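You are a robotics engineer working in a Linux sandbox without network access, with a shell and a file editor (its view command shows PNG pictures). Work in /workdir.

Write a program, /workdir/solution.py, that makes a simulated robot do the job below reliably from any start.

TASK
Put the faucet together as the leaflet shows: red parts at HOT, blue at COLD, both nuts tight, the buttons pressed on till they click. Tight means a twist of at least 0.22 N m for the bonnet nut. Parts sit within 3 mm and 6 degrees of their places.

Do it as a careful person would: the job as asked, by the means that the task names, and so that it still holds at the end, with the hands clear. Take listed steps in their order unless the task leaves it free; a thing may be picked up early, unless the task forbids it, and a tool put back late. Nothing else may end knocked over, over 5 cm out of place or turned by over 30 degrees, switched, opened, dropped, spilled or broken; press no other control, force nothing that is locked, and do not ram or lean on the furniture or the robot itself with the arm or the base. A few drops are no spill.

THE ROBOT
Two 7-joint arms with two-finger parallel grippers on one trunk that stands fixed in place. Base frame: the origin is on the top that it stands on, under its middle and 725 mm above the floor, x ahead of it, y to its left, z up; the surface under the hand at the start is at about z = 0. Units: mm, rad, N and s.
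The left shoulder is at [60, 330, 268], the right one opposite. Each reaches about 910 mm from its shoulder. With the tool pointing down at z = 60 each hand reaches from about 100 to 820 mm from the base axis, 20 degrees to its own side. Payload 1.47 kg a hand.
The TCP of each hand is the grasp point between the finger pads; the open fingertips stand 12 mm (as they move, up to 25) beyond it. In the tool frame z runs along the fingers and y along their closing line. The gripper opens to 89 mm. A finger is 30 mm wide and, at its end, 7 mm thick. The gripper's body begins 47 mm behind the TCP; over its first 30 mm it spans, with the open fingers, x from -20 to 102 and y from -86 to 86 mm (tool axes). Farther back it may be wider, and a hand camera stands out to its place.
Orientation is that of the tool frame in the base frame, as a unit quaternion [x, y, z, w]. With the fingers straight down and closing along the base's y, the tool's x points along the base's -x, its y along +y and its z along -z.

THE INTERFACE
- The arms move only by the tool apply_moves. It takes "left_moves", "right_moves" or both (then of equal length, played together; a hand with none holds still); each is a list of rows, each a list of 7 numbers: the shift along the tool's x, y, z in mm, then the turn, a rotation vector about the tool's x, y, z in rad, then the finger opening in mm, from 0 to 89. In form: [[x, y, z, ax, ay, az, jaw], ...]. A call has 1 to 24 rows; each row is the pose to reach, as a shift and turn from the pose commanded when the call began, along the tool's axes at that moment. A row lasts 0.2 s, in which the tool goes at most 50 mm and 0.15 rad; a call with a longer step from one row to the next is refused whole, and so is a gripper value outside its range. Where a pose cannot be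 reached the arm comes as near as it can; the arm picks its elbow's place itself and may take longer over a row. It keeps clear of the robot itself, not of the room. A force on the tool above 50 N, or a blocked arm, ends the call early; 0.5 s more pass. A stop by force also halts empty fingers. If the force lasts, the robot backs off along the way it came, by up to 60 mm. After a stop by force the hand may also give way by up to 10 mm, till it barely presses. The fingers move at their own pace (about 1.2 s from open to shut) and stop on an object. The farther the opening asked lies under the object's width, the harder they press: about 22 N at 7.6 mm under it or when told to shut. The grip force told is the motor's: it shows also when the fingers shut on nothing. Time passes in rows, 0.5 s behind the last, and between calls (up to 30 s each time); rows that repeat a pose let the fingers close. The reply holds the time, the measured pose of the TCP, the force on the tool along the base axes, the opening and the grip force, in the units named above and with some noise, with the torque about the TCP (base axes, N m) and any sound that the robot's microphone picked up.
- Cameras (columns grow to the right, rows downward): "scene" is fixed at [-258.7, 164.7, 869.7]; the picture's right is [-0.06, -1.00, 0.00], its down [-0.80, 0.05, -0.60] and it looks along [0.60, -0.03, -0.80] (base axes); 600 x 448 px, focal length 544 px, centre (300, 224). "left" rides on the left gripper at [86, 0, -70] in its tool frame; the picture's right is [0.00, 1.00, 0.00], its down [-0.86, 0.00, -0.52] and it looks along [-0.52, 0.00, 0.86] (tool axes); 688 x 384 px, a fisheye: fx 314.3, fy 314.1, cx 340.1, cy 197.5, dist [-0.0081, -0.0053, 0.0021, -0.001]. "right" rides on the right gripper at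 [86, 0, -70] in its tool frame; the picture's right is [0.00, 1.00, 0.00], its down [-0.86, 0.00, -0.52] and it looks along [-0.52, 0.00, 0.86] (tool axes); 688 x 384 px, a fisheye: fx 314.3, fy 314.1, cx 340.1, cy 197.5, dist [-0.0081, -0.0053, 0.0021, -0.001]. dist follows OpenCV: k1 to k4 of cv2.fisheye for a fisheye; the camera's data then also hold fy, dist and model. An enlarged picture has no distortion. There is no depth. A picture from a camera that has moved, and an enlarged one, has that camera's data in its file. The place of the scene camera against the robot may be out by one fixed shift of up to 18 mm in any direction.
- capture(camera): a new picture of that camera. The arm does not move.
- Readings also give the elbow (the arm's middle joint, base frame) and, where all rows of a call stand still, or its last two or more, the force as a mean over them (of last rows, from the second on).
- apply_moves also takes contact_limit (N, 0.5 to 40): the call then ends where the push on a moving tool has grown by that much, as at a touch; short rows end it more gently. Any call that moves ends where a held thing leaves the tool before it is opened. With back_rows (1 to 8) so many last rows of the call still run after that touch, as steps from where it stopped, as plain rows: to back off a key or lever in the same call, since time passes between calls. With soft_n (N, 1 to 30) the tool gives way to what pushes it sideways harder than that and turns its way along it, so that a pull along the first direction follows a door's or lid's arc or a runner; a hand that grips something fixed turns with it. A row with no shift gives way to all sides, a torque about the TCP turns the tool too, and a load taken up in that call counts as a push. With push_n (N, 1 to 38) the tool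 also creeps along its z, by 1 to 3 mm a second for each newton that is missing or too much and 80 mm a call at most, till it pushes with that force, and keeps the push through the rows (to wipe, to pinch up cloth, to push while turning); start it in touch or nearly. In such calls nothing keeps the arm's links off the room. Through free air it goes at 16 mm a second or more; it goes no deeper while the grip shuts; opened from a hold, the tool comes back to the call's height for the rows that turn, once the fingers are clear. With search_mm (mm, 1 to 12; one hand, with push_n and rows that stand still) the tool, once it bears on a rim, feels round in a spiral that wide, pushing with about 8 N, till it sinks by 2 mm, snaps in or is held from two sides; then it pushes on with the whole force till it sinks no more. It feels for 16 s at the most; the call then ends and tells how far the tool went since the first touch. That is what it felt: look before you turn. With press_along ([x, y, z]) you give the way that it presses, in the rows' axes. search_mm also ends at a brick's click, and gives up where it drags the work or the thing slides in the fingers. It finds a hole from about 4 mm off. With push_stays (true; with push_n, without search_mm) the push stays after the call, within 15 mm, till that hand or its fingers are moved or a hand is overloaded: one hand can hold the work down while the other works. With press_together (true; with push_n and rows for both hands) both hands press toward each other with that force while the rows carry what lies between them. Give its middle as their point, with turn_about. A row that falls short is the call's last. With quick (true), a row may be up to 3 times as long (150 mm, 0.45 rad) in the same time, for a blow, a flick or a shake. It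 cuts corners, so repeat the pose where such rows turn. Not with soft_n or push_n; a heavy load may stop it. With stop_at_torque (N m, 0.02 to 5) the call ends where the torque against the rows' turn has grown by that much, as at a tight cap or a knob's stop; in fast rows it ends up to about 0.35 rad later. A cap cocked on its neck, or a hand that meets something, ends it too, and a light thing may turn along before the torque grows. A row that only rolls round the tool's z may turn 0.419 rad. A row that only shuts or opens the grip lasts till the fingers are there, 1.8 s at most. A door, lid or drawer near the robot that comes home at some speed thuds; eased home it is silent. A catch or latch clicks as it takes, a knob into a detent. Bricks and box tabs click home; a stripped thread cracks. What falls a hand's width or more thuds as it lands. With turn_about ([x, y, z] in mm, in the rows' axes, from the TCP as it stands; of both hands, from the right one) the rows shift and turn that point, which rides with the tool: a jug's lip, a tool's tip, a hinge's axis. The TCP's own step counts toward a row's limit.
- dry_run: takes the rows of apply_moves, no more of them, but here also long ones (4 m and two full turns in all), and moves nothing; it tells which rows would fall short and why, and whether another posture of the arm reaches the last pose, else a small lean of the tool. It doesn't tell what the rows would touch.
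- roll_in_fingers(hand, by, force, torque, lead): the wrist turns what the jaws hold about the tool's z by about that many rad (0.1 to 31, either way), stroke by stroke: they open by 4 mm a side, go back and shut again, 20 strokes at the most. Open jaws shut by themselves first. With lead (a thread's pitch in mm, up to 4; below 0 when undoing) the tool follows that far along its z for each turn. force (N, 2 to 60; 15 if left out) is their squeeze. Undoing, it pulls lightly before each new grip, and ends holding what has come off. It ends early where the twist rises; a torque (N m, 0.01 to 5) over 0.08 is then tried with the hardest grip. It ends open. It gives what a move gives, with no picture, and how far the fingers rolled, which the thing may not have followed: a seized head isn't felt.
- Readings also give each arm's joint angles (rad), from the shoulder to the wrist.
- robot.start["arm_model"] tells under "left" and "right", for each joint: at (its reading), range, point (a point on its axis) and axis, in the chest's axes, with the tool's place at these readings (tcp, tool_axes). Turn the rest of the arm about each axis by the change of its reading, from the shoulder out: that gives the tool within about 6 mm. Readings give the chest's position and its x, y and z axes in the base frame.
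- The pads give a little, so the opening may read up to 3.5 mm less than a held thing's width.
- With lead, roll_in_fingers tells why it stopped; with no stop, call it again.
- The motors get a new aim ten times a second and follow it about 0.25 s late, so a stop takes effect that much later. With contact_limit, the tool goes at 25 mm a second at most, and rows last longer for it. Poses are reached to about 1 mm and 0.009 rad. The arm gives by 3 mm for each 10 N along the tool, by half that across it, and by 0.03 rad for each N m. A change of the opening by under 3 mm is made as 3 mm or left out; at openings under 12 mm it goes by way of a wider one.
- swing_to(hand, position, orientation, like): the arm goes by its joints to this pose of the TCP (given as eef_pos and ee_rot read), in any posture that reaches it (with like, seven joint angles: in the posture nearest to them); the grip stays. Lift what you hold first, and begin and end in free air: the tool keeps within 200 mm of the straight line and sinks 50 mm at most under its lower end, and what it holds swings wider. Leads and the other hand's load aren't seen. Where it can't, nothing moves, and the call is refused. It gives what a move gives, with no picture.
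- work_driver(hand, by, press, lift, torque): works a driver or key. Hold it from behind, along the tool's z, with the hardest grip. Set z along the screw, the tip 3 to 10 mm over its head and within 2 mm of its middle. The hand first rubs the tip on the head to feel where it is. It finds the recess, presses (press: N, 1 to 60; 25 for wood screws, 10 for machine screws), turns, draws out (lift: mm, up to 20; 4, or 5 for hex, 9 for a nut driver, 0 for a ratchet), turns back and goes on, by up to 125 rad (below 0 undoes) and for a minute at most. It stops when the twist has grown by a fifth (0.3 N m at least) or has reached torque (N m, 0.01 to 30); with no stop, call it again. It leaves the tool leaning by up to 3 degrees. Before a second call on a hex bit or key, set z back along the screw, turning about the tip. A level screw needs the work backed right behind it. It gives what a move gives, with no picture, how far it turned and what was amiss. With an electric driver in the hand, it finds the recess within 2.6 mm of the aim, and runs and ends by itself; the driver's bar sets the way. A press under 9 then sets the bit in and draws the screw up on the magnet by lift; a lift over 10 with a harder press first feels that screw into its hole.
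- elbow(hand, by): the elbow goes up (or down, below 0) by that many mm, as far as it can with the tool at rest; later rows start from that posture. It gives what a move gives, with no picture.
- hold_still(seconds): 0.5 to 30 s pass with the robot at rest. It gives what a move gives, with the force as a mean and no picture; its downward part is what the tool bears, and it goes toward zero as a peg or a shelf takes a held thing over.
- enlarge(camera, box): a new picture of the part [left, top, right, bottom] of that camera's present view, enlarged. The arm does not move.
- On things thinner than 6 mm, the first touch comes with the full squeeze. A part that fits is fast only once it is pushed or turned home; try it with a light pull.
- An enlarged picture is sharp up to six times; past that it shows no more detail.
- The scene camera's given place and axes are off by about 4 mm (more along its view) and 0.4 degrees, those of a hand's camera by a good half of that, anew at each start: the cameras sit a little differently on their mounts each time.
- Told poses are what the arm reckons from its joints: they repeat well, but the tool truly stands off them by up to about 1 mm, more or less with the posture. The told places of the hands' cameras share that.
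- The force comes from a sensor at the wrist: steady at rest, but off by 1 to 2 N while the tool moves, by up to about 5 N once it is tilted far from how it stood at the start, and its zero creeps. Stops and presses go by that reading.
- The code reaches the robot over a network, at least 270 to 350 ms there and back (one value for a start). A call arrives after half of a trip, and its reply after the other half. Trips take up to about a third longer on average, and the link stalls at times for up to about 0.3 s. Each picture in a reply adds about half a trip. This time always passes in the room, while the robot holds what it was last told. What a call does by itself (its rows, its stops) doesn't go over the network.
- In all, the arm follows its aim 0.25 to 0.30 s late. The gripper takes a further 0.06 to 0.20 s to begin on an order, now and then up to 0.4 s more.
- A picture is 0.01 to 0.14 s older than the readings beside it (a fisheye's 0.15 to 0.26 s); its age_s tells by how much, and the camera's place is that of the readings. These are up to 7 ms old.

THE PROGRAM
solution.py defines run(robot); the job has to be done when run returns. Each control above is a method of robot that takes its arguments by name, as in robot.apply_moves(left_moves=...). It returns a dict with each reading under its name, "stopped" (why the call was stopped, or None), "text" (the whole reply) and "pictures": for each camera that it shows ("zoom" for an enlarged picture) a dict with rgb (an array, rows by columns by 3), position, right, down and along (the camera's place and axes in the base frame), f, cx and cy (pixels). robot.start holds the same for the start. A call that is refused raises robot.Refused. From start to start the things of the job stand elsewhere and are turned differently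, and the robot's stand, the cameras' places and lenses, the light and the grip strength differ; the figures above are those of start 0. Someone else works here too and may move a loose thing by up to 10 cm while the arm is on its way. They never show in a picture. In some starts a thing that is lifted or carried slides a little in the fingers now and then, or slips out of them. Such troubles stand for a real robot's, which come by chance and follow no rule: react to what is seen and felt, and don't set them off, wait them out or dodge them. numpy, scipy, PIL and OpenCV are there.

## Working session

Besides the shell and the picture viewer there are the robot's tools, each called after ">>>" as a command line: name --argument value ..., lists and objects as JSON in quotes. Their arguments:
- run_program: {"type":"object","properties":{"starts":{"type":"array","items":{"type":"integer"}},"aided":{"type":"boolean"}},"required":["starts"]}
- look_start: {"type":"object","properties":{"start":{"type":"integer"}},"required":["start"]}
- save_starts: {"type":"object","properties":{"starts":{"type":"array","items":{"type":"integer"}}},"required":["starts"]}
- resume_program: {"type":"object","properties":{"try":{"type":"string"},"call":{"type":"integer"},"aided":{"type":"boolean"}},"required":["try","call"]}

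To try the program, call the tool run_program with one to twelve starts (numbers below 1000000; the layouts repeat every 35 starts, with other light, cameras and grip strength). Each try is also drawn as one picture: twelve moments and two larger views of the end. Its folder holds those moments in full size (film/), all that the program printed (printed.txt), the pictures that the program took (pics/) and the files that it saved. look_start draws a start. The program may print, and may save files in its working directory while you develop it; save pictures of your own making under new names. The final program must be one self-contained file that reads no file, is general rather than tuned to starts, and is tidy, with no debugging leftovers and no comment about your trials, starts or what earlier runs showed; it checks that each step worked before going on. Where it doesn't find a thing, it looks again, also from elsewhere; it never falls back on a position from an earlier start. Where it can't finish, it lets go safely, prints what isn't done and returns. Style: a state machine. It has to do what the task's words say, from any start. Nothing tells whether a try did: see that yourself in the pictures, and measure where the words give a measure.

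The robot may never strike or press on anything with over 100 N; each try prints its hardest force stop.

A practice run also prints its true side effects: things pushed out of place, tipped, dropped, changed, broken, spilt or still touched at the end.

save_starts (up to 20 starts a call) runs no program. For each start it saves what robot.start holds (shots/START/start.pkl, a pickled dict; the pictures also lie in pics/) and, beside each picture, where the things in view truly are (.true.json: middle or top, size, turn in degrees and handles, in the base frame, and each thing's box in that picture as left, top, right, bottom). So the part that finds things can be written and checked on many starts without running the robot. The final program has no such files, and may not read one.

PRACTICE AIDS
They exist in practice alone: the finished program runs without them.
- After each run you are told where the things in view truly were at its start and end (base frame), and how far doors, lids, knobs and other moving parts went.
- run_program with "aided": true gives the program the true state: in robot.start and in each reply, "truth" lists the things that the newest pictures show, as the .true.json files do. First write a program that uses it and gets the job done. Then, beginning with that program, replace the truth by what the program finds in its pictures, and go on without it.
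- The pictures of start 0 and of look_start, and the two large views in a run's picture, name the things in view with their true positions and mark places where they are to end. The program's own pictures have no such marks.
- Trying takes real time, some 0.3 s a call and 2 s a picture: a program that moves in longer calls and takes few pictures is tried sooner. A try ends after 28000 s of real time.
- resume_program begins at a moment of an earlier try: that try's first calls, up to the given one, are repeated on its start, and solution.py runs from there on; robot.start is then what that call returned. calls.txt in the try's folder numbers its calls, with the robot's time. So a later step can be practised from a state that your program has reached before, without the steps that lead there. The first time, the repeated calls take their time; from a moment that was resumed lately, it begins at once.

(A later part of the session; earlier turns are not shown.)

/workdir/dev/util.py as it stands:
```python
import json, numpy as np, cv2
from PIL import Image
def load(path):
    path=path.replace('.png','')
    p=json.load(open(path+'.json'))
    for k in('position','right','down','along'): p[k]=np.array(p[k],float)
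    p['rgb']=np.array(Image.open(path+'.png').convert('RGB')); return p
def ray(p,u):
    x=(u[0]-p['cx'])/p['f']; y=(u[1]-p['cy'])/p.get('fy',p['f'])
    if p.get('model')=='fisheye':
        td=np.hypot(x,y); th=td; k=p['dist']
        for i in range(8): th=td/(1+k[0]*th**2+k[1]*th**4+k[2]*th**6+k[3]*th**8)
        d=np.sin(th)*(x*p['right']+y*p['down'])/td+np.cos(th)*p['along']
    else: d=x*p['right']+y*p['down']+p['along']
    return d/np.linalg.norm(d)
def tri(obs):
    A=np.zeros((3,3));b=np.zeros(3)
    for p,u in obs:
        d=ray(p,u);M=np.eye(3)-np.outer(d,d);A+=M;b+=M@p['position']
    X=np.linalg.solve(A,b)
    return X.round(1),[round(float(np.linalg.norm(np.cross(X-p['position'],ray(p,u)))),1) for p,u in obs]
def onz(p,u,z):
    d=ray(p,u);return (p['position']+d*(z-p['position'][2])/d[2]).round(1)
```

```bash
cd /workdir/dev; sed -n 1,300p p9_job.py
```

```text
# --------------------------------------------------------------------------
# Taking stock of the loose parts
# --------------------------------------------------------------------------

def locate(part, closeup, place, reach):
    """Sets the pose of a part that lies near the place; returns the match, or None if it isn't there."""
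    shape, place = part.looks, at_height(place, part.ground)
    match = closeup.fit_resting(shape, place, shape.rests[shape is ROD.shape:], reach, part.pose)
    note("locate", part, match)  #dev
    part.level = part.ground
    if match.support < 0.8 and match.filled > 0 and shape is part.kind.shape:
        leaning = closeup.fit_leaning(shape, place + 15 * UP, reach)
        foot = leaning.pose.world(shape.points)[:, 2].min()
        note("  leaning", leaning, foot)  #dev
        if leaning.credible() and leaning.support > max(0.8, match.support + 0.15) and -10 < foot - part.ground < 20:
            match = leaning
            if foot < part.ground + 8:
                sight = match.pose.world(shape.middle) - closeup.view.position
                match.pose = match.pose.moved(sight * (part.ground - foot) / sight[2])
            else:
                part.level = foot
    if not match.credible():
        return None
    part.pose = match.pose
    if part.kind is BUTTON and part.level_axis():
        middle = part.middle()
        yaw = read_letter(closeup.view, middle + BUTTON.shape.middle, part.paint)
        part.lettered = yaw is not None
        axes = spin(yaw) if part.lettered else turn([0.0, math.pi, 0.0])
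        part.pose = BUTTON.shape.resting(axes, at_height(middle, part.level))
    return match


def spun(part, closeup, pose):
    """The pose of a held part, turned about its axis as its lugs or its letter show."""
    shape = part.kind.shape
    if part.kind is CARTRIDGE:
        return closeup.by_lugs(shape, pose)
    yaw = read_letter(closeup.view, pose.world(shape.height * UP), part.paint) if part.lettered else None
    if yaw is None:
        return pose
    return pose.turned(wrap(yaw - bearing(pose.axes[:, 0])) * pose.axes[:, 2], pose.origin)


def identify(bench, arm, places, kinds, reach, support=0.0):
    """Adds the part of one of these kinds that lies near one of the places; tells whether there is one."""
    size = max(kind.shape.size for kind, _ in kinds)
    closeup = bench.closeup(arm, places[0] + 10 * UP, reach + max(size, 37), kinds[0][1])
    found = []
    for (kind, paint), place in itertools.product(kinds, places):
        part = Part(kind, paint, None, place[2])
        match = locate(part, closeup, place, reach)
        if match and match.support > support and bench.bears(part):
            found.append((match.score + 0.01 * kind.shape.size, part))
    if found:
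        part = max(found, key=lambda item: item[0])[1]
        if all(np.linalg.norm(part.middle() - other.middle()) > 14 for other in bench.loose):
            bench.loose.append(part)
            note("found", part, part.middle(), round(math.degrees(part.pose.tilt())))  #dev
    return bool(found)


def take_stock(bench, arm, look, feet):
    """Adds the things in the arm's wide view to those that are known."""
    for pixel, kinds, area in bench.spot(look, feet):
        places = bench.levels(look.view, pixel)
        if bench.knows(look.view, pixel) or not places:
            continue
        known = area < 2400 and identify(bench, arm, places, kinds, 45 if kinds[0][0] is ROD else 25)
        if not known and kinds[0][1] and area > 1000:
            bench.note_stranger(look.view, pixel)
            note("stranger", look.view.on_level(pixel, 40), area)  #dev


# --------------------------------------------------------------------------
# The job
# --------------------------------------------------------------------------

class Job:
    """Each state does its piece of the work and returns the next state; a Setback leads to recover."""

    STATIONS = ((330, 170, 540), (250, 170, 560), (430, 170, 560))
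    PATIENCE = 14
    MARGINS = ((10, 1.5), (3, 0.5), (1, -1.5))
    TORQUES = (0.34, 0.34, 0.34, 0.34, 0.28)

    def __init__(self, robot):
        self.robot = robot
        self.arms = [Arm(robot, "left", 1), Arm(robot, "right", -1)]
        self.bench = self.mover = self.planner = self.steps = None
        self.arm = self.part = self.grasp = self.margin = self.hint = None
        self.attempts, self.tight = 0, False
        self.troubles = (Setback, robot.Refused, ValueError, cv2.error)

    @property
    def step(self):
        return self.steps[0]

    # ---- states that look

    def survey(self):
        """Finds the faucet, the leaflet, the block and the parts from above."""
        looks = [Colours(arm.view(arm.lens)) for arm in self.arms]
        for x, y, z in self.STATIONS:
            for arm in 2 * sorted(self.arms, key=lambda arm: arm.sign * arm.tool.origin[1]):
                axes = pointing_down(math.pi, LOOK_DOWN)
                station = Pose([x, arm.sign * y, z] - axes @ arm.mount.origin, axes)
                if station.distance_to(arm.tool) > 5:
                    with contextlib.suppress(self.robot.Refused):
                        arm.swing(station, arm.posture(station))
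            looks += [Colours(arm.capture()) for arm in self.arms]
            faucet, hot = find_faucet(looks) or (None, None)
            leaflet = faucet and find_leaflet(looks, faucet)
            block = faucet and find_block(looks, near(faucet.origin, 600) & ~near(faucet.world([*BOARD_MIDDLE, 0]), 120))
            if leaflet and block:
                break
        else:
            raise Setback("the faucet, its leaflet or the block isn't in sight")
        note("survey", faucet.origin, math.degrees(faucet.yaw), hot, block.origin, leaflet.origin)  #dev
        self.bench = Bench(faucet, leaflet, block, looks)
        self.mover = Mover(self.robot, self.arms, self.bench)
        self.planner = Planner(self.mover)
        sides = ((hot, "HOT"), (-hot, "COLD"))
        self.steps = [Step(kind, *side) for kind in KINDS[:-1] for side in sides] + [Step(ROD, 0, "the middle")]
        self.bench.note_rod()
        for arm, look in zip(self.arms, looks[-2:]):
            take_stock(self.bench, arm, look, [other.foot() for other in self.arms])
        return self.sight_seats

    def sight_seats(self):
        """Each arm finds the seats from several sides, and with them how its camera sits."""
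        for arm in self.arms:
            if arm.faucet is None:
                self.arm = arm
                arm.mount_error, arm.faucet = self.seats_by(arm)
                self.bench.faucet = arm.faucet
        self.look_round(lambda: not self.bench.lacks(), self.bench.faucet.origin, 350, 6)
        return self.choose

    def search(self):
        """Looks for the step's part, first where it was last."""
        bench = self.bench
        bench.unseen = bench.open_ground.copy()
        hint = bench.faucet.origin if self.hint is None else self.hint
        if self.look_round(self.in_stock, hint, 200, 2) or self.comb() or self.look_round(self.in_stock, hint, 250, 14):
            return self.choose
        self.step.setbacks += 3
        self.step.searches += 1
        raise Setback(f"the part for the {self.step} isn't in sight")

    # ---- states that fetch a part

    def choose(self):
        """Picks out the next part and a grip on it."""
        if not self.steps or self.step.setbacks >= self.PATIENCE:
            return self.finish
        self.bench.allowance, self.margin = self.MARGINS[0]
        hemmed = self.planner.hemmed_in(self.steps)
        self.grasp = hemmed and self.planner.best_grasp([hemmed], None, self.arm, self.margin)
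        if self.grasp:
            return self.pick
        parts = [part for part in self.bench.loose if self.step.takes(part)]
        if not parts:
            return self.search
        for self.bench.allowance, self.margin in self.MARGINS:
            self.grasp = self.planner.best_grasp(parts, self.step, self.arm, self.margin)
            if self.grasp:
                return self.pick
        self.forget(parts[0])
        raise Setback(f"there is no way to grip the {parts[0]}")

    def pick(self):
        """Looks at the part from close by, grips it and lifts it."""
        grasp, step = self.grasp, self.step
        arm, part = self.arm, self.part = grasp.arm, grasp.part
        wanted = step if step.takes(part) else None
        arm.grip(grasp.opening)
        step.shunned.append(grasp)
        self.mover.travel(arm, grasp.hover)
        step.shunned.pop()
        if not part.mounted:
            self.sight_part(grasp)
        grasp = self.grasp = grasp.renewed()
        if not grasp.approach(self.mover.room(part), self.margin - 1) or not self.planner.leads_on(grasp, wanted):
            raise Setback(f"the {part} needs another grip")
        arm.grip(grasp.opening)
        way = arm.way(grasp.tool, 5, grasp.hover)
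        reached = arm.follow(arm.way(way[1]) + way[2:] + [grasp.tool], contact_limit=6)
        self.forget(part)
        if not reached:
            step.shunned.append(grasp)
            arm.go(grasp.hover)
            raise Setback(f"the hand didn't get down to the {part}")
        tool = arm.tool
        arm.grip(0)
        if not (max(0.5, grasp.width - 4.5) < arm.width < grasp.width + 4 or part.kind is CARTRIDGE and 5 < arm.width < 12):
            arm.grip(grasp.opening)
            arm.go(grasp.hover)
            raise Setback(f"the fingers didn't close on the {part}")
        arm.held, arm.held_width, arm.in_hand = part, arm.width, grasp.in_hand(tool)
        self.attempts, self.tight = 0, False
        self.sight_grip(arm)
        if part.looks is not part.kind.shape:
            part.looks, self.bench.rod_in_sleeve = part.kind.shape, False
        if part.mounted and not arm.go(arm.aim.moved(15 * UP), step=5, contact_limit=12):
            return self.check
        arm.go(grasp.hover, step=15)
        return self.insert if wanted and grasp.direct() else self.set_down

    def set_down(self):
        """Puts the held part upright on a free spot, to be gripped anew."""
        arm, part = self.arm, self.part
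        self.inspect(arm)
        tools = itertools.islice(self.planner.resting_places(arm, part, arm.in_hand, arm.width), 12)
        tool = next((tool for tool in tools if self.mover.reach(arm, tool.moved(60 * UP))), None)
        if tool is None:
            raise Setback(f"there is no place to set the {part} down")
        arm.follow([tool.moved(z * UP) for z in (35, 20, 14, 11, 8, 6, 4, 2, 0, -1)], contact_limit=3)
        pose, part.ground, part.level, part.mounted = arm.tool.carrying(arm.in_hand), 0.0, 0.0, False
        if pose.tilt() < part.kind.tipping + 0.1:
            pose = pose.turned(unit(np.cross(pose.axes[:, 2], UP) + 1e-9) * pose.tilt(), pose.world(part.kind.shape.middle))
        part.pose = part.kind.shape.resting(pose.axes, at_height(pose.world(part.kind.shape.middle), 0))
        arm.let_go()
        arm.go(arm.aim.moved(70 * UP), step=20)
        self.bench.loose.append(part)
        self.step.setbacks += 0.5
        return self.choose

    # ---- states that fit a part

    def insert(self):
        """Lowers the held part into or onto its place."""
        arm, kind = self.arm, self.step.kind
        self.attempts += 1
        self.line_up(arm)
        self.inspect(arm)
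        tool = self.line_up(arm)
        entry = kind.entry - kind.rest
        heights = {*(entry + np.array([16, 12, 8, 5, 2.5, 0, -2, -4])), *np.arange(-5, 10, 2.0), *np.arange(9, entry, 3.5)}
        arm.go(tool.moved((entry + 20) * UP))
        arm.follow([tool.moved(z * UP) for z in sorted(heights, reverse=True)], contact_limit=4)
        note("excess", self.excess())  #dev
        arm.heard = ""
        if self.excess() > 1.5:
            arm.push(8, search_mm=4)
            note("excess after search", self.excess())  #dev
            if self.excess() < entry - 2:
                arm.go(Pose(arm.aim.origin, tool.axes), contact_limit=6)
        if self.excess() > {NUT: 3.0, BUTTON: 2.0}.get(kind, 10.0):
            raise Setback(f"the {self.step} doesn't go down")
        if kind is ROD and not self.captive(arm):
            raise Setback("the rod has missed its tube")
        self.part.pose = Pose(self.step.place(arm.faucet, kind.home), tool.axes @ arm.in_hand.axes)
        return {NUT: self.tighten, BUTTON: self.click}.get(kind, self.check)

    def tighten(self):
        """Runs the nut down its thread and twists it tight; a twist that comes too soon is tried again."""
        arm, level = self.arm, NUT.rest
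        arm.push(4, rows=2)
        for torque in self.TORQUES:
            self.surround_nut(arm, max(level, NUT.home))
            rolled, reason = arm.screw(24, torque=torque)
            level -= rolled * THREAD_LEAD / (2 * math.pi)
            if "twist" in reason and (level < NUT.home - 0.15 or rolled < 0.6):
                self.tight = True
                break
        return self.check

    def loosen(self):
        """Runs a nut that is cocked or slack back off its thread, to be put on anew."""
        arm, part = self.arm, self.part
        arm.grip(2 * NUT.shape.radius + PLAY)
        self.surround_nut(arm, part.level)
        for _ in range(3):
            if "come off" in arm.screw(-24)[1]:
                break
        arm.let_go()
        part.pose, part.level = Pose(self.step.place(arm.faucet, NUT.rest), part.pose.axes), NUT.rest
        raise Setback(f"the {self.step} didn't get tight")

    def click(self):
        """Presses the button on."""
        self.press(self.arm, (9, 13))
        note("heard", self.arm.heard)  #dev
        return self.check

    def check(self):
        """Lets go of the part and feels whether it is home."""
        arm, step, part = self.arm, self.step, self.part
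        kind = step.kind
        if arm.held:
            arm.let_go()
        self.mover.rise(arm, kind.home + kind.shape.height + 60)
        log_truth(arm, part, part.pose)  #dev
        excess = self.feel_top(arm)
        note("check", part, "felt", excess)  #dev
        if kind is BUTTON and excess is not None and abs(excess) < 5:
            self.press(arm, (12, 20))
            excess = min(excess, 0.0) if "snap" in arm.heard else excess
        self.mover.rise(arm, CRUISE + 8)
```

```bash
cd /workdir/dev; sed -n 300,540p p9_job.py; cat devlog.py x_inject.py
```

```text
        self.mover.rise(arm, CRUISE + 8)
        if excess is None or excess < -4:
            self.hint = part.middle()
            raise Setback(f"the {step} isn't there")
        if excess < 2.2 and (self.tight or kind is not NUT):
            self.bench.placed.append(part)
            self.steps.pop(0)
            self.hint = None
            return self.choose
        part.pose, part.level, part.mounted = part.pose.moved(excess * UP), kind.home + excess, True
        self.bench.loose.append(part)
        if kind is NUT and part.engaged():
            return self.loosen
        if kind is CARTRIDGE:
            part.pose = part.pose.turned(QUARTER * UP, part.pose.origin)
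        raise Setback(f"the {step} sits {excess:.1f} mm high")

    # ---- states for trouble and for the end

    def after(self, setback):
        """The state that follows a setback."""
        print(f"Setback: {setback}.")
        if not self.steps:
            return self.finish
        arm, step = self.arm, self.step
        step.setbacks += 1
        if isinstance(setback, Dropped):
            self.hint, arm.held, arm.heard = arm.tool.carrying(arm.in_hand).origin, None, ""
            if step.takes(self.part) and apart(self.hint, step.place(arm.faucet, 0)) < 10:
                self.part.pose = step.result(arm.faucet).pose
                return self.check
        return self.recover if step.setbacks < self.PATIENCE else self.give_up

    def recover(self):
        """Gets the hand into free air and takes the step up again."""
        arm = self.arm
        if arm and arm.held:
            self.mover.rise(arm, HOVER)
            return self.insert if 0 < self.attempts < 3 else self.set_down
        if arm:
            self.mover.rise(arm, 100)
        return self.choose if all(arm.faucet for arm in self.arms) else self.sight_seats

    def give_up(self):
        """Sets down what is still held: on a free spot, or else right below the hand."""
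        arm = self.arm
        if arm and arm.held:
            with self.whatever_happens():
                self.mover.rise(arm, HOVER)
                self.set_down()
        if arm and arm.held:
            with self.whatever_happens():
                arm.go(Pose(at_height(arm.aim.origin, 0), arm.aim.axes), step=5, contact_limit=3)
            with self.whatever_happens():
                arm.let_go()
        return self.finish

    def finish(self):
        """Takes the hands clear and tells what is left to do."""
        for arm in self.arms if self.bench else ():
            other = self.mover.other(arm)
            with self.whatever_happens():
                if not arm.parked:
                    self.mover.rise(arm, CRUISE + 8)
                    self.mover.park(arm, self.mover.parking_places(arm, other.solids(other.joints)))
        if self.steps == []:
            print("The faucet is put together.")
        else:
            print("Not done:", ", ".join(map(str, self.steps or ["the whole faucet"])))

    # ---- pieces of the states

    def whatever_happens(self):
        return contextlib.suppress(*self.troubles)

    def in_stock(self):
        return any(map(self.step.takes, self.bench.loose))

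    def forget(self, part):
        self.bench.loose.remove(part)
        self.hint = part.middle()

    def seats_by(self, arm):
        """The error in the mount of the arm's camera, and the faucet's frame as that arm finds it."""
        faucet, room, sightings = self.bench.faucet, self.mover.room(), []
        outward = bearing(faucet.origin - arm.chain.shoulder)
        for yaw, height in ((135, 230), (45, 190), (-45, 230), (-135, 190), (-90, 230), (0, 190), (90, 230), (150, 190)):
            tool = Pose(faucet.world([0, 0, height]), pointing_down(outward + arm.sign * math.radians(yaw)))
            if fits(arm, room, tool, 89, 15) is None:
                continue
            self.mover.travel(arm, tool)
            picture = arm.enlarge(faucet.world([0, 0, SEAT_TOP]), 78)
            view = arm.view(picture)
            for side in (1, -1):
                bore = find_bore(view, faucet.world([0, side * SEAT_OFFSET, SEAT_TOP]), faucet.yaw)
                if bore is not None:
                    sightings.append((picture, arm.tool.axes, side, view.project(bore)))
            found = len(sightings) >= 7 and calibrate(sightings, faucet)
            if found:
                return found
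        raise Setback(f"the {arm.name} camera doesn't make out the seats")

    def look_round(self, content, hint, spread, looks):
        """Looks at unseen ground round the hint till content() holds."""
        for _ in range(looks):
            place = None if content() else self.bench.next_sight(hint, spread)
            if place is None:
                break
            next(self.looks_at(place, self.step.searches, 3), None)
        return content()

    def looks_at(self, place, first, count):
        """Looks at the place from one vantage after the other, yielding after each look."""
        for self.arm, tool in itertools.islice(self.mover.vantages(place, self.arm), first, first + count):
            if self.mover.reach(self.arm, tool):
                self.look(self.arm)
                yield self.arm

    def comb(self):
        """Goes over the wooden tops, where pale parts don't stand out in a wide view."""
        kinds = [(self.step.kind, self.step.paint)]
        for spots, views in zip(self.bench.tops(), (3, 1)):
            for arm in self.looks_at(np.mean(spots, 0), self.step.searches, views):
                for spot in spots:
                    if self.in_stock() or identify(self.bench, arm, [spot], kinds, 48, support=0.7) and self.in_stock():
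                        return True
        return False

    def look(self, arm):
        """Takes stock of what the arm's camera shows."""
        bench = self.bench
        arm.grip(89)
        look = Colours(arm.capture())
        block = bench.rod_in_sleeve and ROD in bench.lacks() and find_block([look], near(bench.block.origin, 150))
        if block:
            bench.block = block
            bench.note_rod()
        take_stock(bench, arm, look, [other.foot() for other in self.arms])

    def sight_part(self, grasp):
        """Renews the pose of the part that the hand hovers over."""
        part, before = grasp.part, grasp.part.pose
        closeup = self.bench.closeup(grasp.arm, part.middle(), part.kind.shape.size + 22, part.paint)
        if locate(part, closeup, part.middle(), 18):
            if abs(part.pose.tilt() - before.tilt()) > 0.5:
                self.step.shunned.append(grasp)
                raise Setback(f"the {part} lies otherwise than it seemed")
        elif not self.step.shuns(part):
            self.step.shunned.append(grasp)
            self.forget(part)
            raise Setback(f"the {part} is no longer where it was")

    def sight_grip(self, arm):
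        """Sees how the part has come to sit in the fingers, before it is lifted."""
        shape, expected = arm.held.looks, arm.tool.carrying(arm.in_hand)
        closeup = self.bench.closeup(arm, expected.world(shape.middle), shape.size + 14, arm.held.paint)
        match = closeup.fit_gripped(shape, arm.tool, arm.width, expected)
        note("gripped", match.support, (match.pose.origin - expected.origin) @ arm.tool.axes)  #dev
        if match.support > 0.55:
            arm.in_hand = arm.tool.inverse().carrying(spun(arm.held, closeup, match.pose))

    def inspect(self, arm):
        """Sees whether the part has slid in the fingers, and how."""
        part, former = arm.held, arm.tool.carrying(arm.in_hand)
        shape, pivot = part.kind.shape, former.world(self.grasp.point)
        closeup = self.bench.closeup(arm, former.world(shape.middle), shape.size + 14, part.paint)
        stiffness = 0.15 if self.attempts % 2 == 0 else 0.8
        part.pose = spun(part, closeup, closeup.fit_carried(shape, arm.tool, arm.width, former, pivot, stiffness))
        log_truth(arm, part, part.pose)  #dev
        note("carried", (part.pose.world(self.grasp.point) - pivot) @ arm.tool.axes, np.degrees(rotvec(part.pose.axes @ former.axes.T) @ arm.tool.axes))  #dev
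        arm.in_hand = arm.tool.inverse().carrying(part.pose)

    def line_up(self, arm):
        """Brings the held part over its place; returns the tool's pose that puts it there."""
        goal = self.planner.placing(arm, arm.held, arm.in_hand, arm.width, self.step)
        if goal is None:
            self.attempts = 0
            raise Setback(f"the hand has no room at the {self.step}")
        tool = goal.carrying(arm.in_hand.inverse())
        hover = tool.moved((HOVER - self.step.kind.rest) * UP)
        if hover.distance_to(arm.aim) > 25 or hover.angle_to(arm.aim) > 0.3:
            self.mover.travel(arm, hover)
        return tool

    def excess(self):
        """How far the held part is above the height at which it should come to rest."""
        return self.arm.tool.carrying(self.arm.in_hand).origin[2] - self.step.kind.rest

    def captive(self, arm):
        """Whether the held part is held from both sides."""
        middle, blocked = arm.aim, []
        for side in (1, -1):
            blocked.append(not arm.go(middle.moved(side * 4.5 * middle.axes[:, 1]), step=0.75, contact_limit=2.5))
            note("wiggle", (arm.tool.origin - middle.origin) @ middle.axes)  #dev
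            arm.go(middle)
        return all(blocked)

    def over_place(self, arm, height, width):
        """The upright pose of the tool with the fingertips at a height over the step's place."""
        return Pose(self.step.place(arm.faucet, height + tip_depth(width)), pointing_down(yaw_of(arm.aim.axes)))

    def surround_nut(self, arm, level):
        """Sets the fingers squarely round a nut whose foot is at that level, unless they are there."""
        centred = self.over_place(arm, level + NUT.floor, 2 * NUT.shape.radius)
        for _ in range(3):
            if centred.distance_to(arm.tool) < 2 and arm.tool.tilt() > math.pi - 0.03:
                break
            if arm.held:
                arm.let_go()
            arm.go(centred, step=4, contact_limit=6)

    def feel_top(self, arm):
        """How far the top of the step's part is above its due height, or None if the fingertips meet nothing."""
        kind = self.step.kind
        arm.grip(kind.straddle)
        tool = self.over_place(arm, kind.home + kind.shape.height, arm.width)
        arm.go(tool.moved(60 * UP))
        met = not arm.follow([tool.moved(z * UP) for z in (*range(55, 9, -5), *range(8, -6, -2))], contact_limit=3)
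        return arm.tool.origin[2] - tool.origin[2] if met else None

    def press(self, arm, forces):
        """Presses with one force after the other till a snap is heard."""
        for force in forces:
            if "snap" not in arm.heard:
                arm.push(force, rows=4)


def run(robot):
    job = Job(robot)
    log_start(job)  #dev
    state = job.survey
    while state:
        note("STATE", getattr(state, "__name__", ""), job.steps and job.step)  #dev
        try:
            state = state()
        except job.troubles as setback:
            if not isinstance(setback, (Setback, robot.Refused)): note(__import__("traceback").format_exc())  #dev
            note("SETBACK", setback)  #dev
            state = job.after(setback)
import pickle, os, time
np.set_printoptions(precision=2, suppress=True, linewidth=220)
_LOG = {"file": None, "t": 0.0, "zooms": [], "job": None, "n": 0}
_T0 = time.time()
def note(*a):
    _LOG["lines"] = _LOG.get("lines", 0) + 1
    if "DEVLOG" not in os.environ and (time.time() - _T0 > 4200 or _LOG["lines"] > 30000): raise SystemExit("watchdog")
    if _LOG["file"] is None: _LOG["file"] = open(os.environ.get("DEVLOG", "log.txt"), "w")
    f = lambda x: "%.2f" % x if isinstance(x, (float, np.floating)) else str(x)
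    _LOG["file"].write("%6.1f " % _LOG["t"] + " ".join(map(f, a)) + "\n"); _LOG["file"].flush()
def log_start(job): _LOG["job"] = job
def log_reply(arm, r):
    _LOG["t"] = r.get("time_s", _LOG["t"]); n = arm.name
    std = ("time_s", "left_", "right_", "chest", "stopped", "stops so far", "left joints", "right joints")
    extra = [l for l in r.get("text", "").split("\n") if l and not l.startswith(std)][:4]
    note("   ->", arm.tool.origin, "yaw %.1f" % math.degrees(yaw_of(arm.tool.axes)), "w", arm.width, "f", r[n + "_wrist_force"], "Tz", r[n + "_torque"][2], "q3", arm.joints[2], (r.get("stopped") or "")[:160], [e[:150] for e in extra] or "")
def log_zoom(arm, pic, point):
    _LOG["n"] += 1
    note("zoom", _LOG["n"], arm.name, np.asarray(point))
    _LOG["zooms"].append(dict(n=_LOG["n"], arm=arm.name, tool=(arm.tool.origin, arm.tool.axes), width=arm.width, err=arm.mount_error, mount=(arm.mount.origin, arm.mount.axes), point=np.asarray(point),
        held=arm.held and (arm.held.kind.name, arm.held.paint, arm.in_hand.origin, arm.in_hand.axes), position=np.array(pic["position"])))
    pickle.dump(_LOG["zooms"], open("zooms.pkl", "wb"))
def log_truth(arm, part, expected):
    if "truth" not in arm.robot.start: return
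    mid = expected.world(part.kind.shape.middle)
    T = arm.robot.capture(camera=arm.name).get("truth", [])
    note("TRUTH expected", mid, "yaw %.1f" % math.degrees(bearing(expected.axes[:, 0])), [(t["name"], t["centre"], t["yaw"], t["tilt"]) for t in T if apart(t["centre"], mid) < 25])
DROPS = 2
_insert, _tighten, _line_up = Job.insert, Job.tighten, Job.line_up
def _rng(job):
    if not hasattr(job, "rng"):
        job.rng = np.random.default_rng(int(abs(job.bench.block.origin[0]) * 70 + abs(job.bench.block.origin[1]) * 10))
        job.drop_plan = set(job.rng.choice(9, DROPS, replace=False, p=np.array([1] * 8 + [2]) / 10).tolist())
        job.rod_miss = job.rng.uniform() < 0.4; job.nut_redo = job.rng.uniform() < 0.2
        note("INJECT", job.drop_plan, job.rod_miss, job.nut_redo)
    return job.rng
def insert(self):
    rng = _rng(self); idx = 9 - len(self.steps); arm = self.arm
    if idx in self.drop_plan and self.attempts == 0:
        self.drop_plan.remove(idx)
        goal = self.planner.placing(arm, arm.held, arm.in_hand, arm.width, self.step)
        if goal is not None:
            hover = goal.carrying(arm.in_hand.inverse()).moved((HOVER - self.step.kind.rest) * UP)
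            f = rng.uniform(0.05, 1); here = arm.aim.origin
            g = Pose(at_height(here + f * (hover.origin - here), hover.origin[2] + rng.uniform(0, 15)), hover.axes if f > .5 else arm.aim.axes)
            if self.mover.reach(arm, g):
                part = arm.held; arm.held = None; arm.jaw = min(89., arm.width + 12)
                d = unit(at_height(hover.origin - here, 0) + 1e-3) * rng.uniform(0, 25)
                arm.follow([g.moved(d * k) for k in (-1, -1, -.5, .5, 1.5)])
                arm.grip(0); note("INJECTED DROP", part, g.origin, f)
                raise Dropped("injected drop of the %s" % part)
    return _insert(self)
def line_up(self, arm):
    tool = _line_up(self, arm)
    if self.step.kind is ROD and self.rod_miss and self.attempts == 1:
        note("INJECTED MISS"); return tool.moved(10 * heading(arm.faucet.yaw + math.pi * 0.9))
    return tool
def tighten(self):
    r = _tighten(self)
    if self.nut_redo: self.nut_redo = self.tight = False; note("INJECTED SLACK")
    return r
Job.insert, Job.line_up, Job.tighten = insert, line_up, tighten
```

```bash
cd /workdir/dev; cat lib.py; cat ed.py; cat summ.py; cat zs.py; ls; ls /workdir/shots
```

```text
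import glob,pickle,json,sys,os
from util import load
for _f in sorted(glob.glob('/workdir/dev/p[0-9]_*.py')): exec(compile(open(_f).read(),_f,'exec'))
from PIL import Image
os.environ.setdefault('DEVLOG','/tmp/devlog.txt'); exec(open('/workdir/dev/devlog.py').read())
np.set_printoptions(precision=2,suppress=True,linewidth=200)
def truth(k):
    T={}
    for c in ['scene','left','right']:
        for t in json.load(open(f'/workdir/shots/{k}/pics/000_{c}.true.json'))['things']: T[(t['name'],tuple(t['centre']))]=t
    return list(T.values())
def save(name,im): Image.fromarray(im).save('/workdir/pics/'+name+'.png')
def tile(ims,cols):
    h=max(i.shape[0] for i in ims);w=max(i.shape[1] for i in ims)
    S=np.zeros((h*((len(ims)+cols-1)//cols),w*cols,3),np.uint8)
    for i,m in enumerate(ims):
        if m.ndim==2: m=np.dstack([m]*3)
        S[i//cols*h:i//cols*h+m.shape[0],i%cols*w:i%cols*w+m.shape[1]]=m
    return S
def survey_views(k):
    d=(glob.glob(f'/workdir/runs/006_start{k}')+glob.glob(f'/workdir/runs/007_start{k}'))[0]
    s=pickle.load(open(f'/workdir/shots/{k}/start.pkl','rb'))
    return [View(s['pictures'][c]) for c in('left','right')]+[View(load(sorted(glob.glob(d+f'/pics/*_{c}.png'))[-1])) for c in('left','right')]
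def corrected(v,p):
    w=View.__new__(View); w.__dict__=dict(v.__dict__); p=np.array(p); w.position=v.position+v.axes@p[:3]; w.axes=v.axes@turn(p[3:6]); return w
def draw(v,im,P,col=(0,255,0),closed=True):
    cv2.polylines(im,[np.round(v.project(P)*16).astype(np.int32)],closed,col,1,cv2.LINE_AA,4)
CAL0=[2.08,-1.26,-0.66,0,np.radians(.09),0]; F0=Frame([376.08,48.54,0],np.radians(135.1))
CAL19=[-1.1989, 1.807, 2.8013, 0.0063, -0.0028, -0.001]; F19=Frame([375.3,49.74,0],2.3557)
def outl(im,lab,col=(0,255,0)):
    e=(lab!=np.roll(lab,1,0))|(lab!=np.roll(lab,1,1)); im=im.copy(); im[e]=col; return im
def crop(im,u,h):
    x,y=int(u[0]),int(u[1]); p=cv2.copyMakeBorder(im,h,h,h,h,cv2.BORDER_CONSTANT); return p[y:y+2*h,x:x+2*h]
def gam(im,g=.7): return (255*(im/255.)**g).astype(np.uint8)

def show_fit(v,shape,pose,txt='',h=None,size=400,g=.7):
    im=gam(v.rgb,g).copy(); P,N=outline(shape,pose,v)
    for u in v.project(P): cv2.circle(im,(int(round(u[0]*16)),int(round(u[1]*16))),12,(0,255,0),-1,cv2.LINE_AA,4)
    c=pose.world(shape.middle); h=h or int(v.scale(c)*(shape.size+6))
    im=cv2.resize(crop(im,np.clip(v.project(c),0,v.size-1),h),(size,size),interpolation=cv2.INTER_AREA if 2*h>size else cv2.INTER_CUBIC)
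    for i,t in enumerate(txt.split('\n')): cv2.putText(im,t,(3,13+14*i),0,.42,(255,255,0),1,cv2.LINE_AA)
    return im


def zooms(run):
    d='/workdir/runs/'+run; Z=pickle.load(open(d+'/zooms.pkl','rb')); fs=sorted(glob.glob(d+'/pics/*zoom*.png'))
    if len(Z)!=len(fs): print('zoom count differs',run,len(Z),len(fs))
    for z,f in zip(Z,fs):
        z['file']=f; z['tool']=Pose(*z['tool'])
    return Z[:len(fs)]
def zpic(z):
    p=load(z['file'])
    if 'mount' in z: p['position']=z['tool'].origin+camera_axes(p)@(z['mount'][0]@z['mount'][1])
    return p
def zview(z):
    v=corrected_view(zpic(z),z['tool'].axes,z['err'])
    a=Arm.__new__(Arm); a.width=z['width']; a.tool=z['tool']
    return v,a.fingers_in(v)

def drops(pattern='014_*'):
    out=[]
    for d in sorted(glob.glob('/workdir/runs/'+pattern)):
        if not os.path.exists(d+'/drops.pkl'): continue
        run=d.split('/')[-1]; rec=pickle.load(open(d+'/drops.pkl','rb')); Z={z['n']:z for z in zooms(run)}
        for i,e in enumerate(rec['drops']):
            if e['centre'] is None or e['centre'][2]<0: continue
            e.update(run=run,i=i,z=Z.get(e['zoom']),F=Frame(*rec['faucet']),B=Frame(*rec['block']),L=Frame(*rec['leaflet']),centre=np.array(e['centre'],float),k=int(run.split('start')[1]))
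            e['tag']='%s.%d %s'%(run.split('start')[1],i,e['kind']); out.append(e)
    return out

KIND={k.name:k for k in KINDS}
def fake_bench(F,B,L):
    b=Bench.__new__(Bench); b.faucet,b.block,b.leaflet=F,B,L; b.loose=[];b.placed=[];b.strangers=[]; b.rod_in_sleeve=False; b.allowance=10
    b.back=F.local(L.world([[-LEAFLET_HALF[0],s*LEAFLET_HALF[1],0] for s in(1,-1)]))[:,0].min()
    b.points=np.dstack([*np.meshgrid(GRID_X,GRID_Y,indexing="ij"),np.zeros((len(GRID_X),len(GRID_Y)))]); b.unseen=np.ones(b.points.shape[:2],bool); return b
def fake_arm(z,held=None):
    a=Arm.__new__(Arm); a.width=z['width']; a.tool=z['tool']; a.mount_error=z['err']; a.held=held; a.enlarge=lambda *x:zpic(z); return a
def edit(f,*pairs):
    s=open(f).read()
    for a,b in zip(pairs[::2],pairs[1::2]):
        assert s.count(a)==1,(f,a,s.count(a)); s=s.replace(a,b)
    open(f,'w').write(s)
def between(f,a,b,new):
    s=open(f).read(); assert s.count(a)==1,(a,s.count(a)); i=s.index(a); j=s.index(b,i+len(a)) if b else len(s)
    open(f,'w').write(s[:i]+new+s[j:])
import sys,re,glob
for d in sorted(sum((glob.glob('/workdir/runs/'+a) for a in sys.argv[1:]),[])):
    L=open(d+'/log.txt').read().splitlines(); print('==',d.split('/')[-1],L[-1][:7])
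    felt=[];turned=[];step=''
    for l in L:
        t,_,r=l.strip().partition(' ')
        if r.startswith('STATE'): step=r[6:]
        if r.startswith('SETBACK'): print('  ',t,step,'|',r[:150])
        elif r.startswith('excess') and (float(r.split()[-1])>1.5 or 'search' in r or float(r.split()[-1])<-1.5): print('  ',t,step,'|',r)
        elif r.startswith(('carried','gripped')):
            v=[float(x) for x in re.findall(r'-?\d+\.\d*',r)]
            if r[0]=='c' and max(map(abs,v))>.9 or r[0]=='g' and (v[0]<.65 or max(map(abs,v[1:]))>2): print('  ',t,step,'|',r)
        elif r.startswith('steady') and float(r.split()[1])<.65: print('  ',t,step,'|',r)
        elif r.startswith('TRUTH'):
            e=[float(x) for x in re.search(r'\[([^\]]*)\]',r).group(1).split()]; c=[[float(x) for x in m.split(',')] for m in re.findall(r"', \[([^\]]*)\]",r)]
            d=min((sum((a-b)**2 for a,b in zip(e,x))**.5 for x in c),default=99)
            if d>2.3: print('  ',t,step,'| off %.1f'%d,r[:170])
        elif r.startswith('check'): felt.append(r.split()[-1])
        elif r.startswith('turned'): turned.append(r[-9:-2] if 'rose to the torque' in r else r)
        elif r.startswith('stranger'): print('  ',t,r)
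        elif r.startswith('heard') and 'snap' not in r: print('  ',t,'no snap')
        elif r.startswith('calibrate'):
            res=[abs(float(x)) for x in r[r.rfind('[')+1:-1].split()]
            if max(res)>.4: print('  ',t,'calib res',max(res),len(res)//2)
        elif r.startswith('->') or ' -> ' in l[:14]:
            x=r[r.find('q3')+8:]
            x=re.sub(r'.(left|right) joints allow[^\]]*\].,? ?','',x); x=re.sub(r"stopped in row \d+ \(\w+ hand\): the force on the tool changed by as much as was asked[^\[]*",'',x).strip()
            if len(x)>4 and not re.search(r'heard: snap.\]|fingers rolled|mean|since the first touch|twist at the',x): print('  ',t,step,'|',x[:200])
    print('   felt',' '.join(felt),'| turned',turned)
"""zs.py run:n run:n ... -> pics/z.png"""
from lib import *
ims=[]; cache={}
for a in sys.argv[1:]:
    run,n=a.split(':')
    if run not in cache: cache[run]={z['n']:z for z in zooms(run)}
    z=cache[run][int(n)]; v,h=zview(z); s=420 if len(sys.argv)>3 else 640
    im=cv2.resize(gam(v.rgb,.8),(s,s),interpolation=cv2.INTER_AREA); cv2.putText(im,a,(3,14),0,.5,(255,255,0),1,cv2.LINE_AA); ims.append(im)
save('z',tile(ims,min(4,len(ims)) if len(ims)!=6 else 3))
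base0.py
build.py
devlog.py
e1.py
e2.py
e3.py
e4.py
e5.py
e6.py
ed.py
lib.py
mdrop.py
old
p1_geom.py
p2_kin.py
p3_survey.py
p4_parts.py
p5_room.py
p6_arm.py
p7_bench.py
p8_plan.py
p9_job.py
par.sh
s19.py
sheet.py
summ.py
t1.py
t_cal.py
t_cal2.py
t_carry.py
t_dims.py
t_dist.py
t_drop.py
t_fit0.py
t_h.py
t_held.py
t_let.py
t_map.py
t_mdrop.py
t_mis.py
t_plan.py
t_ref.py
t_rests.py
t_show.py
t_slid.py
t_strange.py
t_survey.py
util.py
v2
v3
v4
v5
x_common.py
x_drop.py
x_inject.py
x_ref.py
zs.py
0
1
10
11
12
13
14
15
16
17
18
19
2
3
4
5
6
7
8
9
```

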